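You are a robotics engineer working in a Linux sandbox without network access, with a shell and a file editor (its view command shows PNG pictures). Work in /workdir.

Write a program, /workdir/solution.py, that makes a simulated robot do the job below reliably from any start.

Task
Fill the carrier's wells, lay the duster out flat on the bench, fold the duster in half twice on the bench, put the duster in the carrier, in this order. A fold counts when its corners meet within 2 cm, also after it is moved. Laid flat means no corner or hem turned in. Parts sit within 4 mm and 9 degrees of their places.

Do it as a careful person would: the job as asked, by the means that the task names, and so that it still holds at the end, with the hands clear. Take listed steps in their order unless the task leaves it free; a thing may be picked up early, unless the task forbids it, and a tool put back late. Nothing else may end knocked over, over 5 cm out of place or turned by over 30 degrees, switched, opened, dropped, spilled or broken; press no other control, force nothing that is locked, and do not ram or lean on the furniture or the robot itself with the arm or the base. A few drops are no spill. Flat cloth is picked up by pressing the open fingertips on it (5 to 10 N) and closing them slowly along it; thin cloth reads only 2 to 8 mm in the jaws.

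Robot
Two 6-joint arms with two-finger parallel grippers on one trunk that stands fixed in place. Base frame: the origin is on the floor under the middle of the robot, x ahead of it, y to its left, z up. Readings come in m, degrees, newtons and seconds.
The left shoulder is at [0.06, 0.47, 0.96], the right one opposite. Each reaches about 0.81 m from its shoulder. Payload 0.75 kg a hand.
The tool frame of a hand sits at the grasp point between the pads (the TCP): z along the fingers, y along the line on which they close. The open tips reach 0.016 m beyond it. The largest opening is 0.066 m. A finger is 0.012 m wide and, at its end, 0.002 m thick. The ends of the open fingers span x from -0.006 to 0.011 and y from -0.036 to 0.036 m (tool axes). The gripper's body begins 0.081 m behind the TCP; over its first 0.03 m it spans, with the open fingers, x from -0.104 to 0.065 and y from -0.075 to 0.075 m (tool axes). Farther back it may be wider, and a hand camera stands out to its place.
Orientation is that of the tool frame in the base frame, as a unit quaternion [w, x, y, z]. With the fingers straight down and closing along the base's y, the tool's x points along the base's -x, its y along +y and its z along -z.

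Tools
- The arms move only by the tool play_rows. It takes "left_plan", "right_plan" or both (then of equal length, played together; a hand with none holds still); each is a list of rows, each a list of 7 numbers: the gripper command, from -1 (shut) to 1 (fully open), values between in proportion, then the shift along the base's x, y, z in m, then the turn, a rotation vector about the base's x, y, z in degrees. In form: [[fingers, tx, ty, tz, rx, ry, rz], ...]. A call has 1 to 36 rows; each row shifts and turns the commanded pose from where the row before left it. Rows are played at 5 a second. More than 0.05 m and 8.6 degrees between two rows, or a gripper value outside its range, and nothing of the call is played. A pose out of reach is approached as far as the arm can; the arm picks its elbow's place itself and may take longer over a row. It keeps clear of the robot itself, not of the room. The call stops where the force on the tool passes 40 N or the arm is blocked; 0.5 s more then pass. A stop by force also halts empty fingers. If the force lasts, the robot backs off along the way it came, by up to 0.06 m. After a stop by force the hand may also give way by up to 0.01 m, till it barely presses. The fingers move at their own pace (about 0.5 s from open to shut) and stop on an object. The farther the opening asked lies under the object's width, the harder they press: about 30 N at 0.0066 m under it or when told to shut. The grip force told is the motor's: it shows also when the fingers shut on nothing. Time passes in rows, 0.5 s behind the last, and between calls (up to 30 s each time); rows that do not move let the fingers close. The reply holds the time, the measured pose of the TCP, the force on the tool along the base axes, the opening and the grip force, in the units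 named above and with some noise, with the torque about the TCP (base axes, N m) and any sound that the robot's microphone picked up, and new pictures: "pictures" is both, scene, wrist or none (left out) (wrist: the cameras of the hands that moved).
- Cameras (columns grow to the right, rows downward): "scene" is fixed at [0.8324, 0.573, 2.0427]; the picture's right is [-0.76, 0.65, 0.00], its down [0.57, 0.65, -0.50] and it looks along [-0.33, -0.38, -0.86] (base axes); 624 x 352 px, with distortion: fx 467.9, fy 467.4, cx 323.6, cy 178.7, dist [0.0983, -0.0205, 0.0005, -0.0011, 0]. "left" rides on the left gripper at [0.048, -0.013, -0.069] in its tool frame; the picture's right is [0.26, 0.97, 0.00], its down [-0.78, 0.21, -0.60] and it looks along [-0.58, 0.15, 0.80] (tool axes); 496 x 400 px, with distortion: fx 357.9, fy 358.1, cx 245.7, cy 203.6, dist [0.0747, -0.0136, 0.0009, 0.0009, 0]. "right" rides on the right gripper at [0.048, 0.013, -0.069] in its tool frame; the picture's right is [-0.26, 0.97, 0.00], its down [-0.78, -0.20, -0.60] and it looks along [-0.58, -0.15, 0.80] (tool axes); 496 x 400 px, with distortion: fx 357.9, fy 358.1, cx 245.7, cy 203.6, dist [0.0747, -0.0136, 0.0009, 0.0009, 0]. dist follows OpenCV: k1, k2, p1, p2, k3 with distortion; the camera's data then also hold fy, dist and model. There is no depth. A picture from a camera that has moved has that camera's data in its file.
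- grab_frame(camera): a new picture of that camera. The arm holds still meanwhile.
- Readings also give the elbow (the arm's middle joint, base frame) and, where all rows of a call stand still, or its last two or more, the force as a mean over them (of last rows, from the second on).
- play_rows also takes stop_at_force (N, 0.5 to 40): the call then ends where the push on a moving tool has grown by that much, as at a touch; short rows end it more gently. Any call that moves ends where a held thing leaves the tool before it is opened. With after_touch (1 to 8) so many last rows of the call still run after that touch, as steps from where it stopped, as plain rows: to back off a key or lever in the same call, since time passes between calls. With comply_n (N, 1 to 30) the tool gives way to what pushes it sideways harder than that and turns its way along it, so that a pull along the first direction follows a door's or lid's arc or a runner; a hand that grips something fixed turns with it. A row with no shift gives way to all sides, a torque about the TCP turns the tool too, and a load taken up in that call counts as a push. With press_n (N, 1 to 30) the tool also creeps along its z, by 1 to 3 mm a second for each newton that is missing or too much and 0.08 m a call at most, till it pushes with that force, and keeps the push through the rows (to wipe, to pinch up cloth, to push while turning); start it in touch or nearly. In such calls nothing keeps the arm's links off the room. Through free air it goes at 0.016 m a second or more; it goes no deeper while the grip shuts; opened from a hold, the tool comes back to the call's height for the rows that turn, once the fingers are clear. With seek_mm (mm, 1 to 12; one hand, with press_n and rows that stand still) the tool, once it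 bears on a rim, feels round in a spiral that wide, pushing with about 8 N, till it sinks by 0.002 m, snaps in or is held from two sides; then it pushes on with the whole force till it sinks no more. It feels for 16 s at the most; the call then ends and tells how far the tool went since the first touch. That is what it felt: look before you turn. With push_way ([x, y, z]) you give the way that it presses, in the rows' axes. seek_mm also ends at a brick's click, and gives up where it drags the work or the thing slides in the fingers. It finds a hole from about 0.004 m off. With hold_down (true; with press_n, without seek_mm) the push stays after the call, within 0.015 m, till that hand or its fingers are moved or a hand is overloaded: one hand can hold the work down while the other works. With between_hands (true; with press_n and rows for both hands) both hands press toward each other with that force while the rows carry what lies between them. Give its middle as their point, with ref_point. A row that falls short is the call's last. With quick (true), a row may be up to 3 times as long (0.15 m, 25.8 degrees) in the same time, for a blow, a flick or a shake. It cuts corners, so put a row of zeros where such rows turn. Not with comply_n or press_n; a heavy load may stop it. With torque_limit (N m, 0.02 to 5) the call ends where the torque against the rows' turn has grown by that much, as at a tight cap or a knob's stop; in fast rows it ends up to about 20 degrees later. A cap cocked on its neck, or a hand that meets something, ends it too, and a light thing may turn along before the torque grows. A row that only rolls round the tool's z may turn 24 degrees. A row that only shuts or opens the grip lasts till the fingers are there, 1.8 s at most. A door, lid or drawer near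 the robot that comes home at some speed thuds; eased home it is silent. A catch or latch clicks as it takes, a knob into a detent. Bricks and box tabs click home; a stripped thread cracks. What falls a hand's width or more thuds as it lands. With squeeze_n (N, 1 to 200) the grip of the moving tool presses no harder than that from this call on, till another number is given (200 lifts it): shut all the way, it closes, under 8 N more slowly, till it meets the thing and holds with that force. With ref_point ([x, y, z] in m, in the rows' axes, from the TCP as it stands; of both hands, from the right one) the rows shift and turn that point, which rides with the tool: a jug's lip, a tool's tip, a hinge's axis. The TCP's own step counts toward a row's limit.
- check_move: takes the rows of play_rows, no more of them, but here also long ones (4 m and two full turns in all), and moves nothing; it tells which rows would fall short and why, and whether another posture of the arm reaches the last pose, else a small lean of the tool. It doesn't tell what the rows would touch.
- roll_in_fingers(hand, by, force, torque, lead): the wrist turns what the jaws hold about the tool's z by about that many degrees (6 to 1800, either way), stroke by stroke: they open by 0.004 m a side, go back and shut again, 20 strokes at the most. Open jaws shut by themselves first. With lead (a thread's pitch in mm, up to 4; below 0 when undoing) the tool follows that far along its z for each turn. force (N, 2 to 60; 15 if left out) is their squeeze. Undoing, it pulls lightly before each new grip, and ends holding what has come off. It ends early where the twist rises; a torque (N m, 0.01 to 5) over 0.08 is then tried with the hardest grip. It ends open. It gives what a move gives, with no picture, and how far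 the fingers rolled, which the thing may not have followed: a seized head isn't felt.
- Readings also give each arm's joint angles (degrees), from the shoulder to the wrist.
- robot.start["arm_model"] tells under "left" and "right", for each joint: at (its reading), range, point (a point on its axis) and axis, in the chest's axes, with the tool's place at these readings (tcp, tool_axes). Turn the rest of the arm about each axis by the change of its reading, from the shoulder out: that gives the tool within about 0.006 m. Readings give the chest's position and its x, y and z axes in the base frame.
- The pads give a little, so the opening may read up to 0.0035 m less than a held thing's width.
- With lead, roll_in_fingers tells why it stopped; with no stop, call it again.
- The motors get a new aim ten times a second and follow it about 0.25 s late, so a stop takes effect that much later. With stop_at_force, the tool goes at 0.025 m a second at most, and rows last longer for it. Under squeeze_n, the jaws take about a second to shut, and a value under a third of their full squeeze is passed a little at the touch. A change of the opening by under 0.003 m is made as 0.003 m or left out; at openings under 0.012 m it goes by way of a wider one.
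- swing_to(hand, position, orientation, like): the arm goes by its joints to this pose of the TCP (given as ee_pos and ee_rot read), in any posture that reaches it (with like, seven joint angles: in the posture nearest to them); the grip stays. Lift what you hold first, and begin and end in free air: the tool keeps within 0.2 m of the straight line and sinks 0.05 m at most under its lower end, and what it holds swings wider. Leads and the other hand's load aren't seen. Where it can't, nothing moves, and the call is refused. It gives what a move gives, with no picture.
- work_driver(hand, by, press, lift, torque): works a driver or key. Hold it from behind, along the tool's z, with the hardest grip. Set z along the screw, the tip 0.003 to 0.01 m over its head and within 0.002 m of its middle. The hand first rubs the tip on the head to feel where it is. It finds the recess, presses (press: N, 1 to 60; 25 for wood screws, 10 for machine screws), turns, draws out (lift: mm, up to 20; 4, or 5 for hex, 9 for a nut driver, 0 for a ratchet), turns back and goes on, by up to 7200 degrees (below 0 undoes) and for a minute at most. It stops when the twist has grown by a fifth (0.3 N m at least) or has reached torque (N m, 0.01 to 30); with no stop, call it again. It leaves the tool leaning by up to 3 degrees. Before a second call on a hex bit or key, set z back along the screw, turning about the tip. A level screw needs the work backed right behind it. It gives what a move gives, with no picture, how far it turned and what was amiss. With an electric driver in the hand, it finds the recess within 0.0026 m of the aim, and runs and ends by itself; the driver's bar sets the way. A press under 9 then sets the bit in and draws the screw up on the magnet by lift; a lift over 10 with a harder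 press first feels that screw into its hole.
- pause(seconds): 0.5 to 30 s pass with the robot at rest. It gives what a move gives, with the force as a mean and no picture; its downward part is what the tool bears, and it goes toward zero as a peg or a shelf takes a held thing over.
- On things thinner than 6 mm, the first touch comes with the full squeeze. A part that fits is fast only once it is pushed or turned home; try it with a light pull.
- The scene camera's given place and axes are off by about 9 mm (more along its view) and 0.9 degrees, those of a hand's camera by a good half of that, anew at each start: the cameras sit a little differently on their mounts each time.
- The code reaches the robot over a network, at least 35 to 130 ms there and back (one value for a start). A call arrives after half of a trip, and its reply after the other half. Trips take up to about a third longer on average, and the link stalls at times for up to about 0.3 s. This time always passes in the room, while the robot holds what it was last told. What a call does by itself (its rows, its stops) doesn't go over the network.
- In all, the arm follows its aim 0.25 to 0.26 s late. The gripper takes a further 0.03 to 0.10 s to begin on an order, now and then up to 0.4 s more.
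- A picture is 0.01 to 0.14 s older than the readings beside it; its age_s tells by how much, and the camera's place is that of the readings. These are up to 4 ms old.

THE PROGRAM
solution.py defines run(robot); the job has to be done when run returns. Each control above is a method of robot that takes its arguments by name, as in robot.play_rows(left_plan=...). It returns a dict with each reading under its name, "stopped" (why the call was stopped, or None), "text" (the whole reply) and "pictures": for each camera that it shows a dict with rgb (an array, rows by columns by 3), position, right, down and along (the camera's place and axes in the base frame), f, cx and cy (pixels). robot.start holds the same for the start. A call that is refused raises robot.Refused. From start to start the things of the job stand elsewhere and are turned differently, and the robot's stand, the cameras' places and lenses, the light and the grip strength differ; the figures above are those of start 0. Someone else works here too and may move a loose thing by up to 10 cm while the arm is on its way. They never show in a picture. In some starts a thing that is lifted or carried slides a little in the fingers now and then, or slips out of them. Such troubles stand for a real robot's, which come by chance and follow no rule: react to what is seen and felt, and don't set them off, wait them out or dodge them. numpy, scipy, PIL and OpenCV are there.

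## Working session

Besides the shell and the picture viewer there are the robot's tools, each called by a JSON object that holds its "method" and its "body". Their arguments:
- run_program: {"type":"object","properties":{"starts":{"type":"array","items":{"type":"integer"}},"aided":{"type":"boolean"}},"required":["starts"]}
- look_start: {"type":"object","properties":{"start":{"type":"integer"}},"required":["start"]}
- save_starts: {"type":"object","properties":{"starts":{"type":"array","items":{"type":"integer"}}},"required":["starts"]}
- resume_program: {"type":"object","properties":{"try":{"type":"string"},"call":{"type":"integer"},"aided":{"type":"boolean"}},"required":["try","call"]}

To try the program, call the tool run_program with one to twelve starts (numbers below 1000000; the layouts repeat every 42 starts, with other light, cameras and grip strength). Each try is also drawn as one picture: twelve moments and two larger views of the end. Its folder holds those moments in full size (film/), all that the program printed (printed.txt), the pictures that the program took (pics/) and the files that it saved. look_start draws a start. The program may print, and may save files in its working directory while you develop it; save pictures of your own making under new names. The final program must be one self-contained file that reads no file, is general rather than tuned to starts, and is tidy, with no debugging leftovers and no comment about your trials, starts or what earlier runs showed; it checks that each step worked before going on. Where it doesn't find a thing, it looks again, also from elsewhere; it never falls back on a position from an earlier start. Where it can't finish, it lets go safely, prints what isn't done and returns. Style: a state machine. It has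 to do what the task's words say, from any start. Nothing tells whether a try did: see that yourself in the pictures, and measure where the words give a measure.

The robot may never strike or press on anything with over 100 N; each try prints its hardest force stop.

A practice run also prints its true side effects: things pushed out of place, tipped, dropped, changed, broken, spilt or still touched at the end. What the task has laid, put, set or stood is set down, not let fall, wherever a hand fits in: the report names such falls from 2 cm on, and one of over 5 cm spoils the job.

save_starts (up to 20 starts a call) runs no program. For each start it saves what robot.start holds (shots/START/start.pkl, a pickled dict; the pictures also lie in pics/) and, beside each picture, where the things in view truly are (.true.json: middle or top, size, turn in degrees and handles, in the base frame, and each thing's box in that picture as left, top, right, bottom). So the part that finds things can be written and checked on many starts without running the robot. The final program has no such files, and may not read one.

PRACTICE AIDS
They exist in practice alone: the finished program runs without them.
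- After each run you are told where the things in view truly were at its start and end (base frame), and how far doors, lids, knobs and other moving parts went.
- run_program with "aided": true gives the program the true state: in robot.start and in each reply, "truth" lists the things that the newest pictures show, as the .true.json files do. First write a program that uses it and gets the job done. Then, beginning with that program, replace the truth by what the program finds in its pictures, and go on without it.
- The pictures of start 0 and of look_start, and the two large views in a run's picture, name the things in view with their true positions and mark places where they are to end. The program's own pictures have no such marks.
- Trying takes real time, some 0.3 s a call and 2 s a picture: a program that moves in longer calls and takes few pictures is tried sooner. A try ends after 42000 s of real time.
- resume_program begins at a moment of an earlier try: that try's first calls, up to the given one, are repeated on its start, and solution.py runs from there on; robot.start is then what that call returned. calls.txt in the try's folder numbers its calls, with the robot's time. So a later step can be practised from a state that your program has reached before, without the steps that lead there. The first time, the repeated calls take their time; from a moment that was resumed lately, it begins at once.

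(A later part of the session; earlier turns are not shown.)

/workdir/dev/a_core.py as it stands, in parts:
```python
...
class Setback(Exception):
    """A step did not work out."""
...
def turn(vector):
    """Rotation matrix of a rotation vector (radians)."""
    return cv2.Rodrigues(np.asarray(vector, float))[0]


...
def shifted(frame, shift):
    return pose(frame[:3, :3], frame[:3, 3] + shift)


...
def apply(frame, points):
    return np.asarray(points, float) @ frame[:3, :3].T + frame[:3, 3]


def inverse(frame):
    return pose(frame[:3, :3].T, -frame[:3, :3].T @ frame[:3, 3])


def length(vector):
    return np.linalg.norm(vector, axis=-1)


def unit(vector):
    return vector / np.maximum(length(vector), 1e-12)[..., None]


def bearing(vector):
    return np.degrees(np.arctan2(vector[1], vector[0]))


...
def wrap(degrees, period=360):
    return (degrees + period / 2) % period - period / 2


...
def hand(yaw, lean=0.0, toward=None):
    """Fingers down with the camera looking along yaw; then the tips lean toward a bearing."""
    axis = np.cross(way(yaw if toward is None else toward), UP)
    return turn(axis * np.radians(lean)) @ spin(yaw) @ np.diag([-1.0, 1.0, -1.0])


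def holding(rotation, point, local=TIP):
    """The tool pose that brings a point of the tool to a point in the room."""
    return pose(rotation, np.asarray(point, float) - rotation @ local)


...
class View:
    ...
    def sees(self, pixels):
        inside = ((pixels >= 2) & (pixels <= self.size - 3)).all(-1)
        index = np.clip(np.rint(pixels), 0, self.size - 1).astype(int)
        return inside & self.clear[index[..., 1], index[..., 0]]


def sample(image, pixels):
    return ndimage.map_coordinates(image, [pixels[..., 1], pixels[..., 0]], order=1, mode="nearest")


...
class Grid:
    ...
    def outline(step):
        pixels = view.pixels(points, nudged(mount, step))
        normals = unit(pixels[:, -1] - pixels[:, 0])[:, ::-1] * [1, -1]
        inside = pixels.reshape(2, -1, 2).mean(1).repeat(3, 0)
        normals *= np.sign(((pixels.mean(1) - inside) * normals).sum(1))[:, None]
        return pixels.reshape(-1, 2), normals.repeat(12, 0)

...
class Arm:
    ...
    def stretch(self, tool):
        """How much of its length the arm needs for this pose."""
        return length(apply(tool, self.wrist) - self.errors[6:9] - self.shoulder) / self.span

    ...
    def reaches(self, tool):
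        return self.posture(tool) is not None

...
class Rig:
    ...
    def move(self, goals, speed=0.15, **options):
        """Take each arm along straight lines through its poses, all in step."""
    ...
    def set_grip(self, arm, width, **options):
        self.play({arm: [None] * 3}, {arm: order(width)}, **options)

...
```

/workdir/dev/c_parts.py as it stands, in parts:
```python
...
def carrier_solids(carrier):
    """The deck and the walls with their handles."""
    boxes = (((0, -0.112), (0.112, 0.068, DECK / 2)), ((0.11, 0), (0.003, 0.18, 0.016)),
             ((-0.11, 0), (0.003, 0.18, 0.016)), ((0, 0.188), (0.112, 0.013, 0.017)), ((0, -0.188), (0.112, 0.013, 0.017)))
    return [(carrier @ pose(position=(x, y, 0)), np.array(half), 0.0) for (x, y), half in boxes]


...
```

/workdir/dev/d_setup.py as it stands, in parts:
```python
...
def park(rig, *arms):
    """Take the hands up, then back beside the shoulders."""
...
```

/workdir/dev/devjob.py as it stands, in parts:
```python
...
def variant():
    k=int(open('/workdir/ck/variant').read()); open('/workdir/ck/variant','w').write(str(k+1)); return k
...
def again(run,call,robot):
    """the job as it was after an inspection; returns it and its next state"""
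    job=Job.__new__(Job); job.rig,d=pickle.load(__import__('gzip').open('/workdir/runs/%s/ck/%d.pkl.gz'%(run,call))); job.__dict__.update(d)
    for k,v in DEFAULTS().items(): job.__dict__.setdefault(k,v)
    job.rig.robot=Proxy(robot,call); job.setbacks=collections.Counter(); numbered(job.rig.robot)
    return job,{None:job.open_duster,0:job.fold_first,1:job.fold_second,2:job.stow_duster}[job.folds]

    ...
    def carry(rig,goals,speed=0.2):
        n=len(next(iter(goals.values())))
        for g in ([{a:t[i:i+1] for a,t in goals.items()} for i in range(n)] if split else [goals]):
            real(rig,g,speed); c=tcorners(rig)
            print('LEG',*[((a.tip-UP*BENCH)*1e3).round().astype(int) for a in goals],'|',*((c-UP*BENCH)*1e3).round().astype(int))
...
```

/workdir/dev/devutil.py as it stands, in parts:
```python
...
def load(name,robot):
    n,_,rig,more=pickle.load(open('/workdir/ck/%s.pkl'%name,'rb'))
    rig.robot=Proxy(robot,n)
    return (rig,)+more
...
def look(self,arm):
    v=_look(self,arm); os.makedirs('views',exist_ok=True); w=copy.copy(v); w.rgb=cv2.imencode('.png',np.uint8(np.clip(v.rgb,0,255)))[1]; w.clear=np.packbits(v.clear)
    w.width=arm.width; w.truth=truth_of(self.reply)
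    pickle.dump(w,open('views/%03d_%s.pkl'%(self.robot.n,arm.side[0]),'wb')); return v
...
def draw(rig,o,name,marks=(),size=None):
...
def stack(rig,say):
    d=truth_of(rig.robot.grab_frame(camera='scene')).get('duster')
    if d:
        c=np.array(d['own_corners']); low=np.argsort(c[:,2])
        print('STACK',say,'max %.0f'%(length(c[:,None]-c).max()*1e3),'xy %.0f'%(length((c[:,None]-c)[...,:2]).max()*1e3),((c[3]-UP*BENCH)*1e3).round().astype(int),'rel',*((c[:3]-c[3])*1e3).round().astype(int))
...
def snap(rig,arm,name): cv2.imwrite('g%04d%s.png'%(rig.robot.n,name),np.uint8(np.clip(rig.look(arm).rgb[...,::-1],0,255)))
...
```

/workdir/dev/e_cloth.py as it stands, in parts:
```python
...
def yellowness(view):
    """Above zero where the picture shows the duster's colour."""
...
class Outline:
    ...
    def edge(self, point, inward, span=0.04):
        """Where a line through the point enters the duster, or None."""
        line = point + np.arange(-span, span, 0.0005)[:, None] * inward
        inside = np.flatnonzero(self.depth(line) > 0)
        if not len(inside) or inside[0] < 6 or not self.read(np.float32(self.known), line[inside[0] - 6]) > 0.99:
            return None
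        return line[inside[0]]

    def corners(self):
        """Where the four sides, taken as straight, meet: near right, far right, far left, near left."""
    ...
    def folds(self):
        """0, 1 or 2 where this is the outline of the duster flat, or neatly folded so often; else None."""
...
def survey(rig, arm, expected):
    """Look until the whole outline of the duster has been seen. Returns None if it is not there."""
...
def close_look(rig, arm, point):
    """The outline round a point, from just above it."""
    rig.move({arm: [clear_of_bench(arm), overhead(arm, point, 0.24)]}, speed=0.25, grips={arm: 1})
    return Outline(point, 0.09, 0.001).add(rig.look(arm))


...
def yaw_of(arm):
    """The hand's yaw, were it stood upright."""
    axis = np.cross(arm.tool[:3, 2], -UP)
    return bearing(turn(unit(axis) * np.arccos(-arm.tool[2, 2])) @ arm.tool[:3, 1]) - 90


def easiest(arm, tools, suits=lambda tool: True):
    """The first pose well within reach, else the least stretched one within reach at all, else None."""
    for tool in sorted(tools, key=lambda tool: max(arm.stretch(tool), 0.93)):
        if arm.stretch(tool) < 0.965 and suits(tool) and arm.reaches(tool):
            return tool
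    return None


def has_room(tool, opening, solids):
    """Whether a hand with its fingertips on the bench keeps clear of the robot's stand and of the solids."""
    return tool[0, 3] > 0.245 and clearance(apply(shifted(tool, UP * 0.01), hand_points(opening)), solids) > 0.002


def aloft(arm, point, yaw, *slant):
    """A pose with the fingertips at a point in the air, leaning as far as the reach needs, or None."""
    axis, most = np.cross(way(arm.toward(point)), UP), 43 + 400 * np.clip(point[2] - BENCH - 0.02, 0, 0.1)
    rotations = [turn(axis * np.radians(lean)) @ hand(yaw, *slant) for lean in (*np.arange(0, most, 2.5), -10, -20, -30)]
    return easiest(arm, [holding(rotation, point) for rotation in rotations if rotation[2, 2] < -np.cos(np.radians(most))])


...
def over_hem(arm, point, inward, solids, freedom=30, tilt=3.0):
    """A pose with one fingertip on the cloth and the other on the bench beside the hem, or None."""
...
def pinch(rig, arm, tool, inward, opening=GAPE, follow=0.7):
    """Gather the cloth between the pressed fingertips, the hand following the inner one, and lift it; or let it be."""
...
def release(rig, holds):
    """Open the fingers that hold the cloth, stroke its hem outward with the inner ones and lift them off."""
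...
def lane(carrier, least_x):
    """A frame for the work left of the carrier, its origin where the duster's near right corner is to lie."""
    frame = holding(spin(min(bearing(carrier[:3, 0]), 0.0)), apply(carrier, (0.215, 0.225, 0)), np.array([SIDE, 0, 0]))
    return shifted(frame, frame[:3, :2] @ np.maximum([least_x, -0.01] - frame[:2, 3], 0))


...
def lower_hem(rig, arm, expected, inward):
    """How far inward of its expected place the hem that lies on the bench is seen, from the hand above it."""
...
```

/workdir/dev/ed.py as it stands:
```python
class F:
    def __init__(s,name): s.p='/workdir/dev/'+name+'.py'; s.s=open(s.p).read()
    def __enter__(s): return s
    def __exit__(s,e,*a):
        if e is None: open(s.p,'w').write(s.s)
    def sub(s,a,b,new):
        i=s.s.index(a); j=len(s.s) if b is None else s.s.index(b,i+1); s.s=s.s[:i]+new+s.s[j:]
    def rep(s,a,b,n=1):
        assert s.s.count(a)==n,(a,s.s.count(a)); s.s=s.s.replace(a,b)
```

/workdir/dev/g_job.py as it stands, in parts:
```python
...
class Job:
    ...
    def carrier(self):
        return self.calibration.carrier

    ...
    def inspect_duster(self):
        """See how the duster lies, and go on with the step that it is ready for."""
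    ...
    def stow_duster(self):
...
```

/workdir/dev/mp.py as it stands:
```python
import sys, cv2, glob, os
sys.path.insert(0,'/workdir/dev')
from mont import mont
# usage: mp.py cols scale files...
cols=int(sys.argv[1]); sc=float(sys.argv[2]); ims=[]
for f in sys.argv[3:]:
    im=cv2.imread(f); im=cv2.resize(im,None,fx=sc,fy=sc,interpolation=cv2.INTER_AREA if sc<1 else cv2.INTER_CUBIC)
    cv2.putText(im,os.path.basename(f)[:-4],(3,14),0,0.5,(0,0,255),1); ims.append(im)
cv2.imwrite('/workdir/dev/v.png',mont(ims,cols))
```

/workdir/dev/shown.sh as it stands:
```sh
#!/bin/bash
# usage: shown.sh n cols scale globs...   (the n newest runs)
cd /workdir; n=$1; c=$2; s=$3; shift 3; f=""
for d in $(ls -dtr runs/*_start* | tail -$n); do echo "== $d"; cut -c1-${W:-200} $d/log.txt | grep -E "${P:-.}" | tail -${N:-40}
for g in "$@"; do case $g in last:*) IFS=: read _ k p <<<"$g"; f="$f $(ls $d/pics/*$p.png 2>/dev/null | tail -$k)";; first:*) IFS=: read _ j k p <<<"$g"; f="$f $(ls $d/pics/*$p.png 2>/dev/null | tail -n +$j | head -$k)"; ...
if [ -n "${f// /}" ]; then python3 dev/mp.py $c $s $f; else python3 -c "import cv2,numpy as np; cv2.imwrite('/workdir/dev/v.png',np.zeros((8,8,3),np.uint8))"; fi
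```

```bash
cd /workdir && P='^[0-9]+ +([^c ]|c[^a])' W=170 N=34 dev/shown.sh 2 4 0.7 'g*.png' 'top_*.png'
```

```text
== runs/121_start13
477    PINCH l t=794 tip [0.361 0.022 0.762] lean 6 str 0.89 F [ 3.2 -4.6 -3.4] w 4.5  
479    BEHIND 39 0
482    HEM left 8 [0.0397 0.0051]
483 STACK over max 112 xy 87 [280 268   1] rel [5 2 3] [ 36 -43  76] [ 10 -85  72]
485 STACK low max 69 xy 61 [280 269   1] rel [5 1 3] [ 35 -17  36] [  8 -60  33]
494    SHAPE area 0.0288 sides [174. 166. 170. 168.] corners [-4. -6. -3. -5.] strays [-2. -2. -2. -2.] [2. 2. 3. 2.] at [0.2834 0.1021]
494    TRUE open 0.26 top 0.762 pairs(01 12 23 30 02 13) [14. 15. 16.  5. 15. 19.] z [ 2. 13. 15.  1.]
494 STATE folds 2 t=817
497    rings 73 [ 0.1597 -0.342   0.    ] 0.1
511    PACKET r t=852 tip [0.368 0.125 0.749] lean 40 str 0.90 F [ 4.4  5.2 -1.1] w 6.1  
512    PACKET r t=853 tip [0.362 0.115 0.765] lean 40 str 0.89 F [ 4.1  6.5 -4.7] w 4.8  
513 STACK taken max 25 xy 24 [274 257   1] rel [4 1 1] [ 9  0 11] [ -6 -19   7]
516 STACK carried max 43 xy 42 [ 293 -198    5] rel [  4 -19   2] [  9 -19   6] [ -6 -42   6]
519 STACK STOWED max 43 xy 43 [ 293 -198    5] rel [  4 -19   2] [  9 -19   6] [ -7 -42   6]
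521    SHAPE area 0.0308 sides [172. 169. 181. 187.] corners [ -5.  -3.  -5. -19.] strays [ -2.  -4. -10. -17.] [3. 7. 2. 3.] at [ 0.3299 -0.3759]
521    TRUE open 0.27 top 0.768 pairs(01 12 23 30 02 13) [ 6. 28. 43. 20. 26. 22.] z [ 7. 11. 11.  5.]
521 IN [-0.0814 -0.0833  0.0879 -0.0535  0.0625  0.1135 -0.1176  0.1001]
== runs/122_start13
442    PINCH r t=733 tip [0.293 0.024 0.76 ] lean 4 str 0.88 F [ 1.1  2.8 -3.5] w 1.9  
450    PINCH l t=746 tip [0.282 0.297 0.764] lean 3 str 0.46 F [-0.4  0.1 -3.1] w 1.1  
456    CORNER right 0.000500000000000056 -0.010499999999999968
457    CORNER left 0.0035000000000000586 0.01750000000000007
469    SHAPE area 0.0561 sides [166. 334. 168. 333.] corners [-6. -3.  0. -2.] strays [-3. -3. -3. -1.] [5. 2. 3. 3.] at [ 0.2941 -0.0351]
469    TRUE open 0.52 top 0.752 pairs(01 12 23 30 02 13) [329.  10. 329.   5. 328. 330.] z [ 5. 10.  1.  1.]
469 STATE folds 1 t=780
477    PINCH l t=794 tip [0.362 0.002 0.764] lean 15 str 0.89 F [ 0.9 -1.3 -3.1] w 2.9  
479    BEHIND 37 0
482    HEM left 10 [0.0182 0.0052]
483 STACK over max 114 xy 71 [283 269   1] rel [-2 -2  4] [ 43 -47  95] [ 30 -64  89]
485 STACK low max 72 xy 50 [281 270   1] rel [-3 -2  4] [ 43 -22  53] [ 29 -35  48]
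494    SHAPE area 0.0277 sides [166. 145. 173. 192.] corners [ -6.  -4.   1. -30.] strays [ -4.  -1. -28. -20.] [3. 4. 9. 2.] at [0.2884 0.1133]
494    TRUE open 0.26 top 0.779 pairs(01 12 23 30 02 13) [59. 45. 17.  4. 20. 56.] z [ 2.  1. 10.  1.]
494 STATE folds None t=817
494    CHOICE 3.7: 93 98 pull None
494    CHOICE 4.4: 102 90 pull 102
494    CHOICE 5.4: 93 102 pull 93
502    #502 ["right hand out of reach, approached as far as the arm can: row 1 (row 1: the arm would meet the robot's body; short by 0.001 m and 0.0 degrees)"]
503    PINCH r t=834 tip [0.297 0.133 0.762] lean 40 str 0.93 F [ 3.9  9.3 -4.8] w 2.7  
511    PINCH l t=848 tip [0.308 0.242 0.771] lean 45 str 0.47 F [ 2.  -1.9 -3.4] w 1.9  
512    #512 ["right hand out of reach, approached as far as the arm can: row 1 (row 1: the arm would meet the robot's body; short by 0.025 m and 0.0 degrees)"]
512 open_duster: a hand that carries the duster was held up
517    STOP row 5 (right hand): the force on the tool passed its limit at 40 N (the reading
519    SHAPE area 0.0281 sides [168. 141. 173. 202.] corners [ -7.  -3.   2. -32.] strays [ -4.  -3. -23. -28.] [ 3.  3. 10.  0.] at [0.2851 0.1064]
519    TRUE open 0.26 top 0.773 pairs(01 12 23 30 02 13) [45. 46. 12. 10.  2. 45.] z [11.  1. 13.  1.]
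519 STATE folds None t=861
519    CHOICE 3.8: 93 93 pull 93
519    CHOICE 4.8: 93 93 pull 93
519    CHOICE 5.3: 97 93 pull 97
527    PINCH l t=874 tip [0.441 0.142 0.765] lean 3 str 0.85 F [ 0.3 -0.4 -3.7] w 3.0  
528    #528 ['left hand out of reach, approached as far as the arm can: row 3 (row 3: the arm would meet the other arm; short by 0.021 m and 6.0 degrees)']
528 open_duster: a hand that carries the duster was held up
```

View /workdir/dev/v.png

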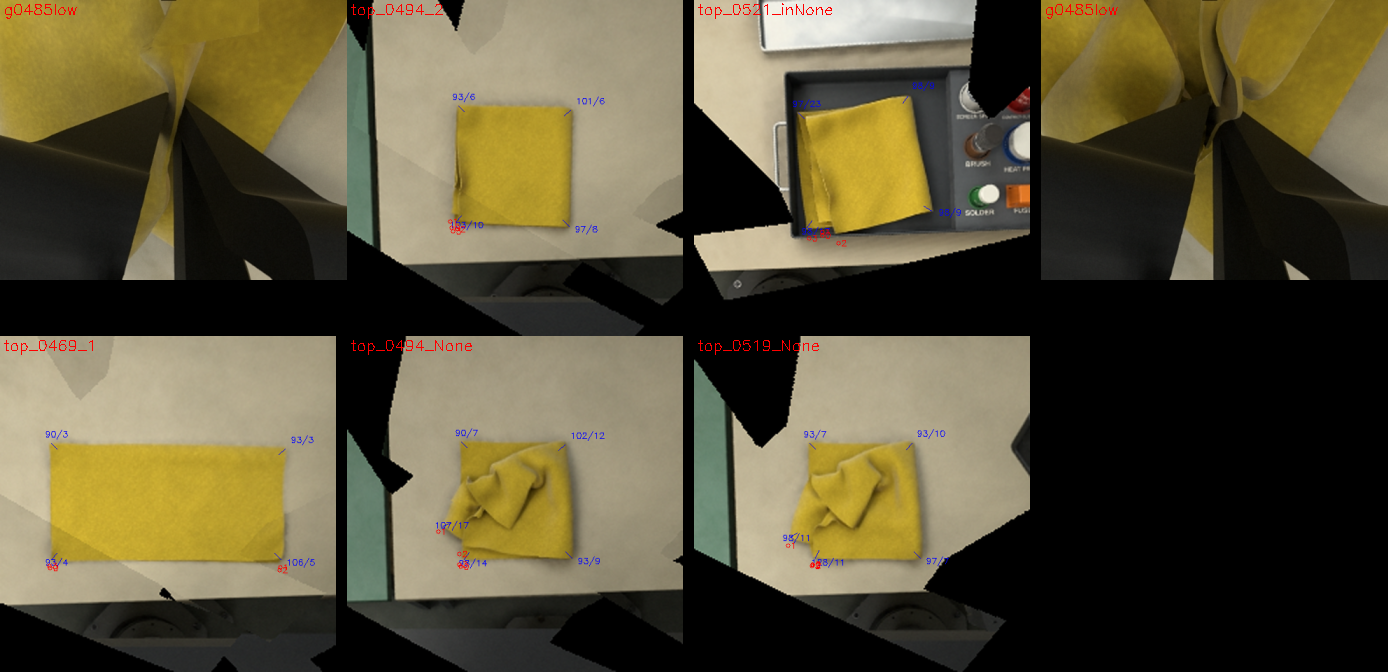

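```bash
cd /workdir/dev && cat > t43.py <<'EOF'
import sys,pickle,glob; sys.path.insert(0,'/workdir/dev')
from devjob import *
start=pickle.load(open(glob.glob('/workdir/shots/*/start.pkl')[0],'rb'))
L,R=Arm('left',start),Arm('right',start)
print(R.shoulder,R.span,R.wrist)
S=np.array([[*Arm('right',s).shoulder,*Arm('left',s).shoulder] for s in (pickle.load(open(f,'rb')) for f in glob.glob('/workdir/shots/*/start.pkl'))]); print(S.min(0),S.max(0))
f=lambda a,T:'%.2f%s'%(a.stretch(T),'' if a.reaches(T) else '!')
for y in (0.06,0.08,0.1,0.12):
    print('R y',y,*[' | ch%d '%ch+' '.join(f(R,holding(hand(ch,lean),(0.35,y,BENCH))) for lean in (0,15,30,40)) for ch in (0,10,20)])
for y in (0.04,0.06,0.08,0.1):
    print('L y',y,*[' | fw%d '%fw+' '.join(f(L,holding(turn(np.radians(lean)*np.array([1,0,0]))@hand(0,fw),(0.37,y,BENCH+0.02))) for lean in (0,15,30,45)) for fw in (0,15)])
EOF
python3 t43.py
```

```text
[ 0.0599 -0.4699  0.96  ] 0.6058148916574679 [-0.0001 -0.     -0.1997]
[ 0.0597 -0.4703  0.9597  0.0598  0.4697  0.9597] [ 0.0602 -0.4698  0.9602  0.0603  0.4702  0.9602]
R y 0.06  | ch0 1.00! 0.96 0.93 0.91  | ch10 1.00! 0.95 0.90 0.88  | ch20 1.00! 0.93 0.88 0.84
R y 0.08  | ch0 1.03! 0.99! 0.96! 0.95!  | ch10 1.03! 0.98! 0.93 0.91  | ch20 1.03! 0.96! 0.91 0.88
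R y 0.1  | ch0 1.06! 1.02! 0.99! 0.98!  | ch10 1.06! 1.01! 0.96! 0.94!  | ch20 1.06! 0.99! 0.94 0.91
R y 0.12  | ch0 1.09! 1.05! 1.02! 1.01!  | ch10 1.09! 1.04! 0.99! 0.97!  | ch20 1.09! 1.02! 0.97! 0.94!
L y 0.04  | fw0 0.88 0.95 1.03! 1.09!  | fw15 0.83 0.90 0.98! 1.05!
L y 0.06  | fw0 0.85 0.93 1.00! 1.06!  | fw15 0.80 0.88 0.95 1.02!
L y 0.08  | fw0 0.83 0.90 0.97! 1.04!  | fw15 0.77 0.85 0.92 0.99!
L y 0.1  | fw0 0.80 0.87 0.94 1.01!  | fw15 0.74 0.82 0.89 0.96!
```

```bash
cd /workdir && cat >> dev/x_pack.py <<'EOF'
def near_take(job,follow,gape=0.056,side=0.06,tl=3,lean=30,k=0):
    rig=job.rig; L,R=rig.arms; q=job.outline.corners(); X=unit(q[1]-q[0]); Y=np.cross(UP,X); stack(rig,'start')
    p=close_look(rig,L,q[3]-side*Y).edge(q[3]-side*Y,X); yaw=bearing(-Y)
    def at(x,z,back=tl): return holding(turn(np.cross(X,UP)*np.radians(back))@hand(yaw,lean),p+x*X+UP*z)
    pinch(rig,L,at(gape/2-0.008,0),X,gape,follow); stack(rig,'pinched'); snap(rig,L,'a')
    rig.move({L:[at(0.07,0.08),at(0.14,0.15),at(0.18,0.18)]},speed=0.08); stack(rig,'hang'); rig.robot.pause(seconds=1.0)
    rig.move({L:[at(0.18,0.135),at(0.14,0.08),at(0.09,0.04,10),at(0.072,0.016,15)]},speed=0.08); stack(rig,'low'); print('w',L.width)
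    rig.set_grip(L,GAPE); rig.move({L:[at(0.06,0.016,-8),at(0.02,0.016,-8),at(0.02,0.1,0)]},speed=0.08); stack(rig,'off')
EOF
echo 0 > ck/variant && cat > solution.py <<'EOF'
import sys; sys.path.insert(0,'/workdir/dev')
from x_pack import *
@guarded
def run(robot):
    k=variant(); job,st=again(*(('104_start13',505),('121_start13',494))[k],robot)
    for i in range(2): near_take(job,1.0); job.inspect_duster()
EOF
```

```text
(no output)
```

{"method": "resume_program", "body": {"try": "104_start13", "call": 505, "aided": true}}

```text
start 13: the program ran to its end; ended at 888 s after 44 calls; force stops 0; side effects: none; picture: runs/123_start13/film.png
truly, at the start (base frame, m): screen spray middle [0.601, -0.429, 0.796], turned -87.0 degrees; contact cleaner middle [0.593, -0.299, 0.791], turned -87.0 degrees; dusting brush middle [0.585, -0.174, 0.784], turned -87.0 degrees; heat paste middle [0.605, -0.494, 0.767], turned -87.0 degrees; solder dispenser middle [0.597, -0.364, 0.775], turned -87.0 degrees; fuse pack middle [0.589, -0.234, 0.77], turned -87.0 degrees; duster middle [0.482, 0.097, 0.761], its own corners [[0.456, 0.102, 0.741], [0.404, 0.032, 0.761], [0.609, 0.074, 0.741], [0.515, 0.204, 0.742]], 24% lying open; bench top [0.582, -0.272, 0.74], turned -88.0 degrees; carrier top [0.395, -0.292, 0.744], turned -88.0 degrees; house-call carrier middle [0.397, -0.357, 0.757], turned -88.0 degrees; long steel tray middle [0.595, -0.334, 0.746], turned -87.0 degrees
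truly, at the end (base frame, m): screen spray middle [0.473, -0.434, 0.796], turned -135.0 degrees; contact cleaner middle [0.475, -0.498, 0.791], turned -103.0 degrees; dusting brush middle [0.404, -0.436, 0.784], turned -144.0 degrees; heat paste middle [0.407, -0.499, 0.767], turned 175.0 degrees; solder dispenser middle [0.335, -0.439, 0.775], turned -95.0 degrees; fuse pack middle [0.336, -0.502, 0.77], turned -88.0 degrees; duster middle [0.427, 0.216, 0.746], its own corners [[0.331, 0.269, 0.742], [0.331, 0.273, 0.742], [0.321, 0.248, 0.741], [0.334, 0.264, 0.741]], 27% lying open; bench top [0.582, -0.272, 0.74], turned -88.0 degrees; carrier top [0.396, -0.292, 0.744], turned -88.0 degrees; house-call carrier middle [0.398, -0.357, 0.757], turned -88.0 degrees; folded blue t-shirt middle [0.484, -0.759, 0.769], turned -87.0 degrees; folded blue t-shirt middle [0.491, -0.766, 0.749], turned -90.0 degrees; long steel tray middle [0.595, -0.334, 0.746], turned -86.0 degrees
```

{"method": "resume_program", "body": {"try": "121_start13", "call": 494, "aided": true}}

```text
start 13: the program ran to its end; ended at 888 s after 46 calls; force stops 0; side effects: none; picture: runs/124_start13/film.png
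truly, at the start (base frame, m): screen spray middle [0.601, -0.429, 0.796], turned -87.0 degrees; contact cleaner middle [0.593, -0.299, 0.791], turned -87.0 degrees; dusting brush middle [0.585, -0.174, 0.784], turned -87.0 degrees; heat paste middle [0.605, -0.494, 0.767], turned -87.0 degrees; solder dispenser middle [0.597, -0.364, 0.775], turned -87.0 degrees; fuse pack middle [0.589, -0.234, 0.77], turned -87.0 degrees; duster middle [0.482, 0.097, 0.761], its own corners [[0.456, 0.102, 0.741], [0.404, 0.032, 0.761], [0.609, 0.074, 0.741], [0.515, 0.204, 0.742]], 24% lying open; bench top [0.582, -0.272, 0.74], turned -88.0 degrees; carrier top [0.395, -0.292, 0.744], turned -88.0 degrees; house-call carrier middle [0.397, -0.357, 0.757], turned -88.0 degrees; long steel tray middle [0.595, -0.334, 0.746], turned -87.0 degrees
truly, at the end (base frame, m): screen spray middle [0.473, -0.434, 0.796], turned -135.0 degrees; contact cleaner middle [0.475, -0.498, 0.791], turned -103.0 degrees; dusting brush middle [0.404, -0.436, 0.784], turned -144.0 degrees; heat paste middle [0.407, -0.499, 0.767], turned 175.0 degrees; solder dispenser middle [0.335, -0.439, 0.775], turned -95.0 degrees; fuse pack middle [0.336, -0.502, 0.77], turned -88.0 degrees; duster middle [0.422, 0.199, 0.748], its own corners [[0.338, 0.269, 0.741], [0.338, 0.271, 0.742], [0.322, 0.256, 0.741], [0.335, 0.246, 0.741]], 26% lying open; bench top [0.582, -0.272, 0.74], turned -88.0 degrees; carrier top [0.396, -0.292, 0.744], turned -88.0 degrees; house-call carrier middle [0.398, -0.357, 0.757], turned -88.0 degrees; folded blue t-shirt middle [0.484, -0.759, 0.769], turned -87.0 degrees; folded blue t-shirt middle [0.491, -0.766, 0.749], turned -90.0 degrees; long steel tray middle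 [0.595, -0.334, 0.746], turned -86.0 degrees
```

```bash
cd /workdir && P='STACK|PINCH|#|STOP| w ' W=170 N=34 dev/shown.sh 2 4 0.6 'g*.png' 'top_*.png'
```

```text
== runs/123_start13
506 STACK start max 19 xy 11 [282 277   1] rel [3 0 1] [2 1 9] [  1 -10  16]
514    PINCH l t=833 tip [0.334 0.218 0.768] lean 30 str 0.50 F [ 3.2 -1.9 -3.9] w 4.6  
515 STACK pinched max 16 xy 11 [319 260  34] rel [-1  3  7] [-4  7 14] [-5 -4 12]
518 STACK hang max 17 xy 12 [459 250 183] rel [-1  3  7] [-4  8 14] [-6 -4 12]
521 STACK low max 16 xy 12 [342 261  16] rel [-2  3  7] [-6  8 13] [-7 -4 11]
521 w 0.0045
524 STACK off max 20 xy 20 [309 271   1] rel [-2 -1  1] [-3  4  4] [ -8 -15   5]
528 STACK start max 20 xy 20 [309 271   1] rel [-2 -1  1] [-3  4  4] [ -8 -15   5]
536    PINCH l t=868 tip [0.363 0.225 0.769] lean 30 str 0.52 F [ 1.5 -1.2 -4. ] w 6.6  
537 STACK pinched max 20 xy 13 [340 265  33] rel [-5  6  6] [-11   6  14] [-2 -4 19]
540 STACK hang max 20 xy 13 [481 282 183] rel [-5  6  6] [-9  7 14] [-2 -4 19]
543 STACK low max 20 xy 14 [364 268  15] rel [-7  6  5] [-13   6  12] [-5 -3 19]
543 w 0.0064
546 STACK off max 27 xy 27 [334 264   1] rel [-3  5  1] [-3  9  1] [-13 -16   0]
== runs/124_start13
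495 STACK start max 19 xy 15 [280 269   1] rel [5 2 1] [14  4 12] [ 3 -6 14]
503    PINCH l t=831 tip [0.334 0.207 0.767] lean 30 str 0.51 F [ 3.1 -2.  -3.9] w 4.3  
504 STACK pinched max 23 xy 17 [318 250  33] rel [-6 -1 14] [11  1 20] [ 1  0 18]
507 STACK hang max 23 xy 18 [457 243 182] rel [-6 -1 14] [12  1 20] [ 1  0 18]
510 STACK low max 22 xy 17 [339 253  17] rel [-9 -1 12] [ 8  1 21] [-3  0 17]
510 w 0.0043
513 STACK off max 25 xy 24 [309 267   3] rel [-4  0  6] [ 4  3 12] [-14 -13   5]
519 STACK start max 25 xy 24 [309 267   3] rel [-4  0  6] [ 4  3 12] [-14 -13   5]
527    PINCH l t=868 tip [0.357 0.209 0.769] lean 30 str 0.53 F [ 2.1 -2.4 -3.5] w 13.0  
528 STACK pinched max 62 xy 31 [302 258   1] rel [20  5 42] [30  8 54] [27 -2 45]
531 STACK hang max 247 xy 144 [350 203   1] rel [113  69 190] [124  73 201] [121  64 192]
534 STACK low max 46 xy 29 [337 247   1] rel [ 8 21 19] [17 24 35] [16 16 27]
534 w 0.0128
537 STACK off max 25 xy 25 [335 246   1] rel [ 3 23  0] [ 3 25  1] [-13  10   0]
```

View /workdir/dev/v.png

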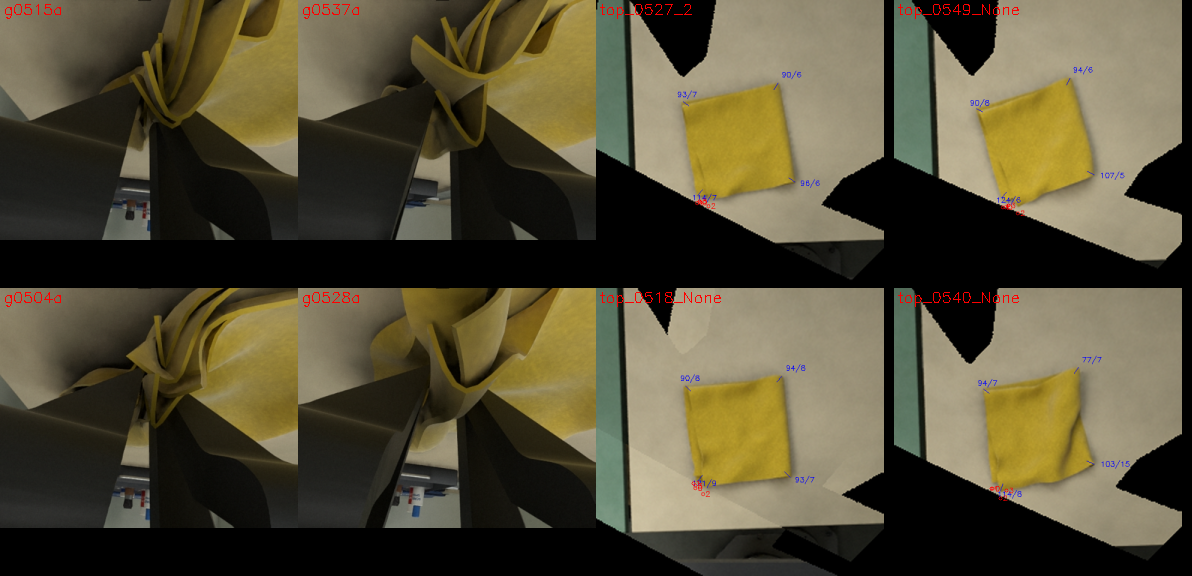

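```bash
cd /workdir && cat >> dev/x_pack.py <<'EOF'
def crease_take(job,follow,gape=0.06,tl=3,share=0.5):
    rig=job.rig; L,R=rig.arms; q=job.outline.corners(); X=unit(q[1]-q[0]); Y=np.cross(UP,X); stack(rig,'start'); p=q[0]+share*(q[1]-q[0])
    p=close_look(rig,L,p).edge(p,Y); yaw=bearing(X)
    def at(y,z,back=tl): return aloft(L,p+y*Y+UP*z,yaw,back,bearing(Y))
    pinch(rig,L,at(gape/2-0.008,0),Y,gape,follow); stack(rig,'pinched'); snap(rig,L,'a'); b=gape-0.01
    rig.move({L:[at(b-0.02,0.06),at(b-0.03,0.07)]},speed=0.08); stack(rig,'up')
    rig.move({L:[at(b-0.045,0.016)]},speed=0.08); print('w',L.width)
    rig.set_grip(L,GAPE); rig.move({L:[at(b-0.055,0.022,-8),at(b-0.09,0.025,-15),at(b-0.09,0.1,-15)]},speed=0.08); stack(rig,'off')
EOF
echo 0 > ck/variant && cat > solution.py <<'EOF'
import sys; sys.path.insert(0,'/workdir/dev')
from x_pack import *
@guarded
def run(robot):
    k=variant(); job,st=again(*(('104_start13',505),('121_start13',494))[k],robot)
    for i in range(2): crease_take(job,1.0,tl=4); job.inspect_duster()
EOF
```

```text
(no output)
```

{"method": "resume_program", "body": {"try": "104_start13", "call": 505, "aided": true}}

```text
start 13: the program ran to its end; ended at 874 s after 40 calls; force stops 0; side effects: none; picture: runs/125_start13/film.png
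truly, at the start (base frame, m): screen spray middle [0.601, -0.429, 0.796], turned -87.0 degrees; contact cleaner middle [0.593, -0.299, 0.791], turned -87.0 degrees; dusting brush middle [0.585, -0.174, 0.784], turned -87.0 degrees; heat paste middle [0.605, -0.494, 0.767], turned -87.0 degrees; solder dispenser middle [0.597, -0.364, 0.775], turned -87.0 degrees; fuse pack middle [0.589, -0.234, 0.77], turned -87.0 degrees; duster middle [0.482, 0.097, 0.761], its own corners [[0.456, 0.102, 0.741], [0.404, 0.032, 0.761], [0.609, 0.074, 0.741], [0.515, 0.204, 0.742]], 24% lying open; bench top [0.582, -0.272, 0.74], turned -88.0 degrees; carrier top [0.395, -0.292, 0.744], turned -88.0 degrees; house-call carrier middle [0.397, -0.357, 0.757], turned -88.0 degrees; long steel tray middle [0.595, -0.334, 0.746], turned -87.0 degrees
truly, at the end (base frame, m): screen spray middle [0.473, -0.434, 0.796], turned -135.0 degrees; contact cleaner middle [0.475, -0.498, 0.791], turned -103.0 degrees; dusting brush middle [0.404, -0.436, 0.784], turned -144.0 degrees; heat paste middle [0.407, -0.499, 0.767], turned 175.0 degrees; solder dispenser middle [0.335, -0.439, 0.775], turned -95.0 degrees; fuse pack middle [0.336, -0.502, 0.77], turned -88.0 degrees; duster middle [0.36, 0.102, 0.744], its own corners [[0.282, 0.181, 0.742], [0.28, 0.181, 0.75], [0.275, 0.163, 0.754], [0.279, 0.18, 0.741]], 26% lying open; bench top [0.582, -0.272, 0.74], turned -88.0 degrees; carrier top [0.396, -0.292, 0.744], turned -88.0 degrees; house-call carrier middle [0.398, -0.357, 0.757], turned -88.0 degrees; folded blue t-shirt middle [0.484, -0.759, 0.769], turned -87.0 degrees; folded blue t-shirt middle [0.491, -0.766, 0.749], turned -90.0 degrees; long steel tray middle [0.595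, -0.334, 0.746], turned -86.0 degrees
```

{"method": "resume_program", "body": {"try": "121_start13", "call": 494, "aided": true}}

```text
start 13: the program ran to its end; ended at 870 s after 40 calls; force stops 0; side effects: none; picture: runs/126_start13/film.png
truly, at the start (base frame, m): screen spray middle [0.601, -0.429, 0.796], turned -87.0 degrees; contact cleaner middle [0.593, -0.299, 0.791], turned -87.0 degrees; dusting brush middle [0.585, -0.174, 0.784], turned -87.0 degrees; heat paste middle [0.605, -0.494, 0.767], turned -87.0 degrees; solder dispenser middle [0.597, -0.364, 0.775], turned -87.0 degrees; fuse pack middle [0.589, -0.234, 0.77], turned -87.0 degrees; duster middle [0.482, 0.097, 0.761], its own corners [[0.456, 0.102, 0.741], [0.404, 0.032, 0.761], [0.609, 0.074, 0.741], [0.515, 0.204, 0.742]], 24% lying open; bench top [0.582, -0.272, 0.74], turned -88.0 degrees; carrier top [0.395, -0.292, 0.744], turned -88.0 degrees; house-call carrier middle [0.397, -0.357, 0.757], turned -88.0 degrees; long steel tray middle [0.595, -0.334, 0.746], turned -87.0 degrees
truly, at the end (base frame, m): screen spray middle [0.473, -0.434, 0.796], turned -135.0 degrees; contact cleaner middle [0.475, -0.498, 0.791], turned -103.0 degrees; dusting brush middle [0.404, -0.436, 0.784], turned -144.0 degrees; heat paste middle [0.407, -0.499, 0.767], turned 175.0 degrees; solder dispenser middle [0.335, -0.439, 0.775], turned -95.0 degrees; fuse pack middle [0.336, -0.502, 0.77], turned -88.0 degrees; duster middle [0.359, 0.091, 0.745], its own corners [[0.286, 0.177, 0.742], [0.294, 0.18, 0.75], [0.28, 0.163, 0.751], [0.282, 0.175, 0.741]], 26% lying open; bench top [0.582, -0.272, 0.74], turned -88.0 degrees; carrier top [0.396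, -0.292, 0.744], turned -88.0 degrees; house-call carrier middle [0.398, -0.357, 0.757], turned -88.0 degrees; folded blue t-shirt middle [0.484, -0.759, 0.769], turned -87.0 degrees; folded blue t-shirt middle [0.491, -0.766, 0.749], turned -90.0 degrees; long steel tray middle [0.595, -0.334, 0.746], turned -86.0 degrees
```

```bash
cd /workdir && P='STACK|PINCH|#|STOP| w ' W=170 N=34 dev/shown.sh 2 4 0.6 'g*.png' 'top_*.png'
```

```text
== runs/125_start13
506 STACK start max 19 xy 11 [282 277   1] rel [3 0 1] [2 1 9] [  1 -10  16]
514    PINCH l t=834 tip [0.369 0.154 0.767] lean 4 str 0.75 F [-0.2 -1.1 -4.3] w 4.5  
515 STACK pinched max 20 xy 15 [275 275   1] rel [3 1 1] [2 2 8] [ -1 -13  14]
518 STACK up max 18 xy 14 [279 227   1] rel [3 0 1] [1 1 8] [ -2 -13  13]
519 w 0.0045
522 STACK off max 21 xy 17 [279 229   1] rel [3 1 1] [1 2 9] [ -3 -15  14]
526 STACK start max 21 xy 17 [279 229   1] rel [3 1 1] [1 2 9] [ -3 -15  14]
534    PINCH l t=861 tip [0.371 0.112 0.765] lean 4 str 0.81 F [ 0.5 -0.6 -3.9] w 8.6  
535 STACK pinched max 22 xy 19 [271 234   1] rel [3 1 1] [2 1 9] [ -3 -17  13]
538 STACK up max 22 xy 19 [278 178   1] rel [3 1 1] [2 1 9] [ -2 -17  13]
539 w 0.0086
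542 STACK off max 23 xy 19 [279 180   1] rel [3 1 1] [1 1 9] [ -4 -17  13]
== runs/126_start13
495 STACK start max 19 xy 15 [280 269   1] rel [5 2 1] [14  4 12] [ 3 -6 14]
503    PINCH l t=831 tip [0.373 0.147 0.765] lean 4 str 0.76 F [ 0.4 -0.9 -3.2] w 7.0  
504 STACK pinched max 16 xy 14 [280 264   1] rel [4 2 1] [12  6  9] [ 3 -5 13]
507 STACK up max 16 xy 16 [283 215   1] rel [3 2 1] [12  6  9] [ 2 -6 12]
508 w 0.007
511 STACK off max 16 xy 16 [283 218   1] rel [4 2 1] [12  6  9] [ 2 -6 13]
515 STACK start max 16 xy 16 [283 218   1] rel [4 2 1] [12  6  9] [ 2 -6 13]
523    PINCH l t=858 tip [0.373 0.098 0.766] lean 4 str 0.83 F [ 1.  -1.4 -2.6] w 12.5  
524 STACK pinched max 17 xy 16 [283 226   1] rel [3 2 1] [11  5  9] [ 1 -8 12]
527 STACK up max 21 xy 21 [282 174   1] rel [3 3 1] [11  6  9] [ -2 -10  10]
528 w 0.0125
531 STACK off max 22 xy 22 [282 175   1] rel [4 2 1] [12  5  9] [ -2 -12  10]
```

View /workdir/dev/v.png

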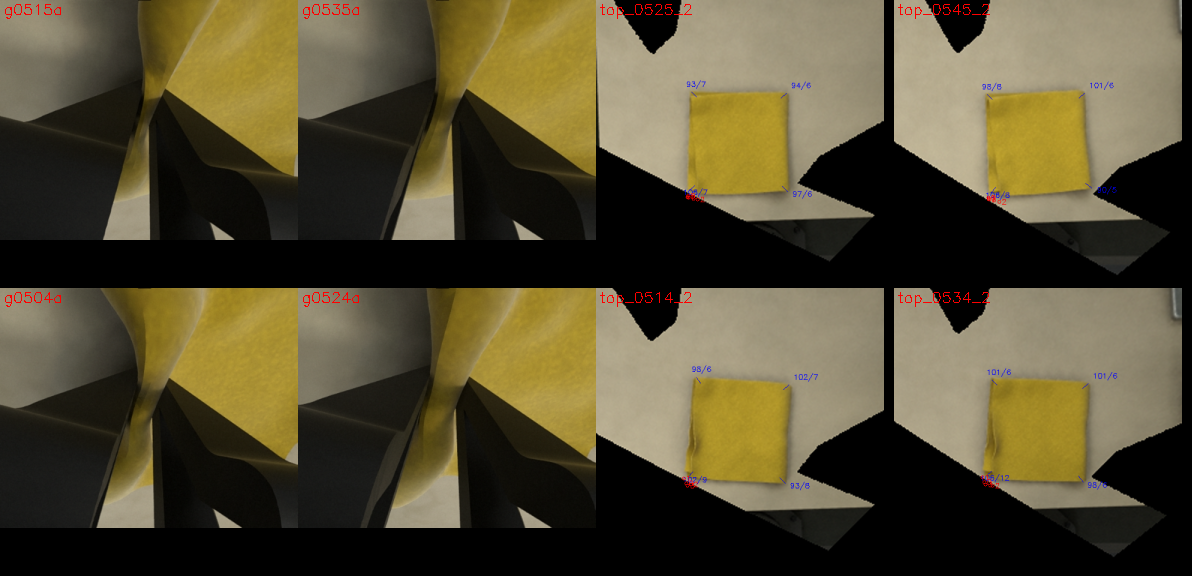

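```bash
cd /workdir/dev && python3 - <<'EOF'
from ed import F
with F('e_cloth') as f:
    f.rep("GAPE, BITE = 0.036, 0.028       # opening for pinching a hem, and how far the inner fingertip stands inside it",
          "GAPE, WIDE = 0.036, 0.056       # openings for pinching one layer, and several\nLIP = 0.008         # between a hem and the fingertip that stands on the bench beside it")
    f.sub('def over_hem','def over_corner','''def over_hem(arm, point, inward, solids, freedom=30, opening=GAPE):
    """A pose with one fingertip on the cloth and the other on the bench beside the hem, or None."""
    toward, tools = arm.toward(point), []
    for change, lean in itertools.product(sorted(range(-freedom, freedom + 1, 10), key=abs), (*range(0, 46, 5), -15)):
        closing = way(bearing(inward) + change)
        rotation = turn(np.cross(closing, UP) * np.radians(TILT)) @ hand(toward + wrap(bearing(closing) + 90 - toward, 180), lean)
        tools.append(holding(rotation, point + (opening / 2 - LIP) * closing))
    return easiest(arm, tools, lambda tool: has_room(tool, opening, solids) and arm.reaches(shifted(tool, 0.4 * opening * inward)))


TILT = 3.2


''')
    f.sub('def left_behind',None,'''def take_edge(rig, holds, arm, point, inward, solids):
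    """Pinch all layers at an edge of the folded duster and lift them. Returns where the edge lay."""
    point = close_look(rig, arm, point).edge(point, inward)
    if point is None:
        raise Setback("the duster's edge is no longer where it was seen")
    if not pinch(rig, arm, over_hem(arm, point, inward, solids, 20, WIDE), inward, WIDE, FOLLOW):
        raise Setback("the fingers got no hold of the duster")
    holds[arm] = Hold(arm.tool, outward=bearing(-inward) - yaw_of(arm))
    carry_edge(rig, holds, arm, point, inward, [(0.075, 0.068, 0)], speed=0.08)
    view = rig.look(arm)
    pixels = view.pixels([point + inset * inward + offset * np.cross(UP, inward)
                          for inset in (0.008, 0.012, 0.016) for offset in np.arange(-0.06, 0.06, 0.003)])
    cloth = sample(yellowness(view), pixels[view.sees(pixels)]) > 0
    print('   BEHIND', len(cloth), cloth.sum()); snap(rig, arm, 'edge')  # DEV
    if cloth.sum() > 0.4 * len(cloth) + 2:
        raise Setback("the fingers did not get all layers")
    return point


def carry_edge(rig, holds, arm, origin, inward, legs, speed=0.1):
    """Take a held edge along a line. A leg is (distance, height, lean of the fingertips along the line)."""
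    yaw = bearing(-inward) - holds[arm].outward
    carry(rig, {arm: [aloft(arm, origin + distance * inward + UP * height, yaw, lean, bearing(inward))
                      for distance, height, lean in legs]}, speed)


def fold_strip(rig, holds, corners, share, solids):
    """With the left hand, bring the strip's right end onto its left end."""
    arm = rig.left
    right, left = (near + share * (far - near) for near, far in (corners[[0, 1]], corners[[3, 2]]))
    along = unit(left - right)
    whole = length(left - take_edge(rig, holds, arm, right, along, solids))
    carry_edge(rig, holds, arm, left, along, [(0.12 - whole, 0.08, -30), (-0.16, 0.078, -45), (-0.1, 0.064, -35), (-0.072, 0.052, -30)])
    left = left - lower_hem(rig, arm, left, -along) * along
    carry_edge(rig, holds, arm, left, along, [(-0.043 + OVER, 0.018, -30)], speed=0.05)
    stack(rig, 'low'); snap(rig, arm, 'low')  # DEV
    holds[arm] = Hold(arm.tool, outward=holds[arm].outward + 180)
    release(rig, holds)


OVER, FOLLOW = 0.004, 1.0


# ---------------------------------------------------------------- putting the duster away

def draw_closer(rig, holds, crease, inward, carrier, solids):
    """With the left hand, draw the folded duster by its crease to where the right hand can take it."""
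    arm, beside = rig.left, apply(carrier, (0, 0.229, 0))
    goal = np.array([min(beside[0], 0.365), max(beside[1], 0.01), BENCH])
    crease = take_edge(rig, holds, arm, crease, inward, solids)
    carry_edge(rig, holds, arm, crease, inward, [(0.035, 0.035, 10)])
    carry_edge(rig, holds, arm, goal, way(max(bearing(carrier[:3, 1]), 93)), [(0.06, 0.03, 5), (0.048, 0.018, 0)])
    rig.set_grip(arm, GAPE)
    rig.move({arm: [aloft(arm, goal + distance * inward + UP * height, yaw_of(arm), -15, bearing(inward))
                    for distance, height in ((0.036, 0.022), (0.02, 0.045), (0.015, 0.1))]}, speed=0.08)
    holds.clear()


LEGS = [(0.17, 0.062, 15), (0.11, 0.055, 20), (0.07, 0.03, 20), (0.03, 0.018, 15), (-0.03, 0.016, 3)]


def stow_packet(rig, holds, crease, inward, carrier, solids):
    """With the right hand, draw the folded duster by its crease low over the wall, and lay it in the compartment."""
    arm, middle, behind = rig.right, apply(carrier, COMPARTMENT), carrier[:3, 1]
    take_edge(rig, holds, arm, crease, inward, solids)
    stack(rig, 'taken')  # DEV
    carry_edge(rig, holds, arm, middle, behind, LEGS, speed=0.07)
    rig.set_grip(arm, GAPE)
    rig.move({arm: [aloft(arm, middle + distance * behind + UP * height, yaw_of(arm), -15, bearing(behind))
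                    for distance, height in ((-0.045, 0.022), (-0.065, 0.035), (-0.065, 0.13))]}, speed=0.08)
    holds.clear()
    stack(rig, 'STOWED')  # DEV
''')
    f.rep("np.maximum([least_x, -0.01] - frame[:2, 3], 0)","np.maximum(least - frame[:2, 3], 0)")
    f.rep("def lane(carrier, least_x):","def lane(carrier, *least):")
with F('g_job') as f:
    f.rep("lane(self.carrier, 0.275)","lane(self.carrier, 0.275, -0.01)")
    f.rep("lane(carrier, 0.275)","lane(carrier, 0.275, -0.01)")
    f.rep("lane(self.carrier, 0.3)","lane(self.carrier, 0.3, 0.035)")
    f.sub("    def stow_duster",None,'''    def stow_duster(self):
        rig, corners, solids = self.rig, self.outline.corners(), self.solids(None)
        crease, inward = corners[:2].mean(0), np.cross(UP, unit(corners[1] - corners[0]))
        stack(rig, 'packet')  # DEV
        if over_hem(rig.right, crease, inward, solids, 20, WIDE) is None:
            draw_closer(rig, self.holds, crease, inward, self.carrier, solids)
            return self.inspect_duster
        park(rig, rig.left)
        stow_packet(rig, self.holds, crease, inward, self.carrier, solids)
        o = survey(rig, rig.right, apply(self.carrier, COMPARTMENT)); draw(rig, o, 'in%s' % o.folds()); print('IN', (apply(inverse(self.carrier), o.corners()) - COMPARTMENT)[:, :2].ravel())  # DEV
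        return None
''')
EOF
cat > t42.py <<'EOF'
import sys,pickle,glob; sys.path.insert(0,'/workdir/dev')
from devjob import *
lay=pickle.load(open('/workdir/ck/layouts.pkl','rb'))
start=pickle.load(open(glob.glob('/workdir/shots/*/start.pkl')[0],'rb'))
L,R=Arm('left',start),Arm('right',start)
for k in (0,8,21,32,20,23,12,15,13):
    c=lay[k]; S=carrier_solids(c); beside=apply(c,(0,0.229,0)); goal=np.array([min(beside[0],0.365),max(beside[1],0.01),BENCH]); out=[]
    for b in (88,93,98):
      for d in (-0.015,-0.007,0,0.007,0.015,0.025):
        T=over_hem(R,goal+d*way(b),way(b),S,20,WIDE); out.append('--' if T is None else '%d/%d'%(wrap(bearing(T[:3,1])-b,180),np.degrees(np.arccos(-T[2,2]))))
      out.append('|')
    print(k,goal[:2],*out)
EOF
python3 t42.py
```

```text
0 [0.365  0.0344] -- -- 10/20 10/25 10/30 20/25 | -- -- 0/20 0/30 10/25 9/30 | -- -- 0/20 0/20 0/25 9/25 |
8 [0.365  0.0448] -- -- -- 20/20 20/25 20/35 | -- -- -- 9/25 10/30 20/30 | -- -- -- 10/20 10/25 10/30 |
21 [0.365  0.0488] -- -- -- -- 20/30 20/35 | -- -- -- -- 10/35 20/30 | -- -- -- -- 10/25 10/35 |
32 [0.365  0.0346] -- -- -- 10/25 10/30 20/25 | -- -- -- -- 10/25 9/30 | -- -- -- 0/20 0/25 10/25 |
20 [0.365  0.0151] -- -9/30 0/15 0/20 0/25 10/25 | -- -9/35 0/10 0/15 0/20 0/25 | -- -20/30 0/10 0/15 0/15 0/20 |
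23 [0.365  0.0138] -- -- 0/10 0/15 0/25 10/20 | -- -- 0/10 0/15 0/20 0/25 | -- -- 0/10 0/10 0/15 0/20 |
12 [0.365 0.01 ] -- -- 0/10 0/15 0/20 10/20 | -- -20/30 0/10 0/10 0/15 0/20 | -- -- 0/10 0/10 0/15 0/15 |
15 [0.3613 0.01  ] 0/3 0/5 0/10 0/15 0/20 10/20 | 0/3 0/5 0/10 0/10 0/15 0/20 | 0/3 0/5 0/5 0/10 0/15 0/15 |
13 [0.365 0.01 ] 0/5 0/5 0/10 0/15 0/20 10/20 | 0/5 0/5 0/10 0/10 0/15 0/20 | 0/5 0/5 0/10 0/10 0/15 0/15 |
```

```bash
cd /workdir && sed -i 's/apply(carrier, (0, 0.229, 0))/apply(carrier, (0, 0.248, 0))/' dev/e_cloth.py && cat > solution.py <<'EOF'
import sys; sys.path.insert(0,'/workdir/dev')
from x_pack import *
@guarded
def run(robot):
    job,st=again('100_start13',433,robot); rig=job.rig
    for i in range(9):
        if st is None or st==job.open_duster: break
        st=st()
EOF
```

```text
(no output)
```

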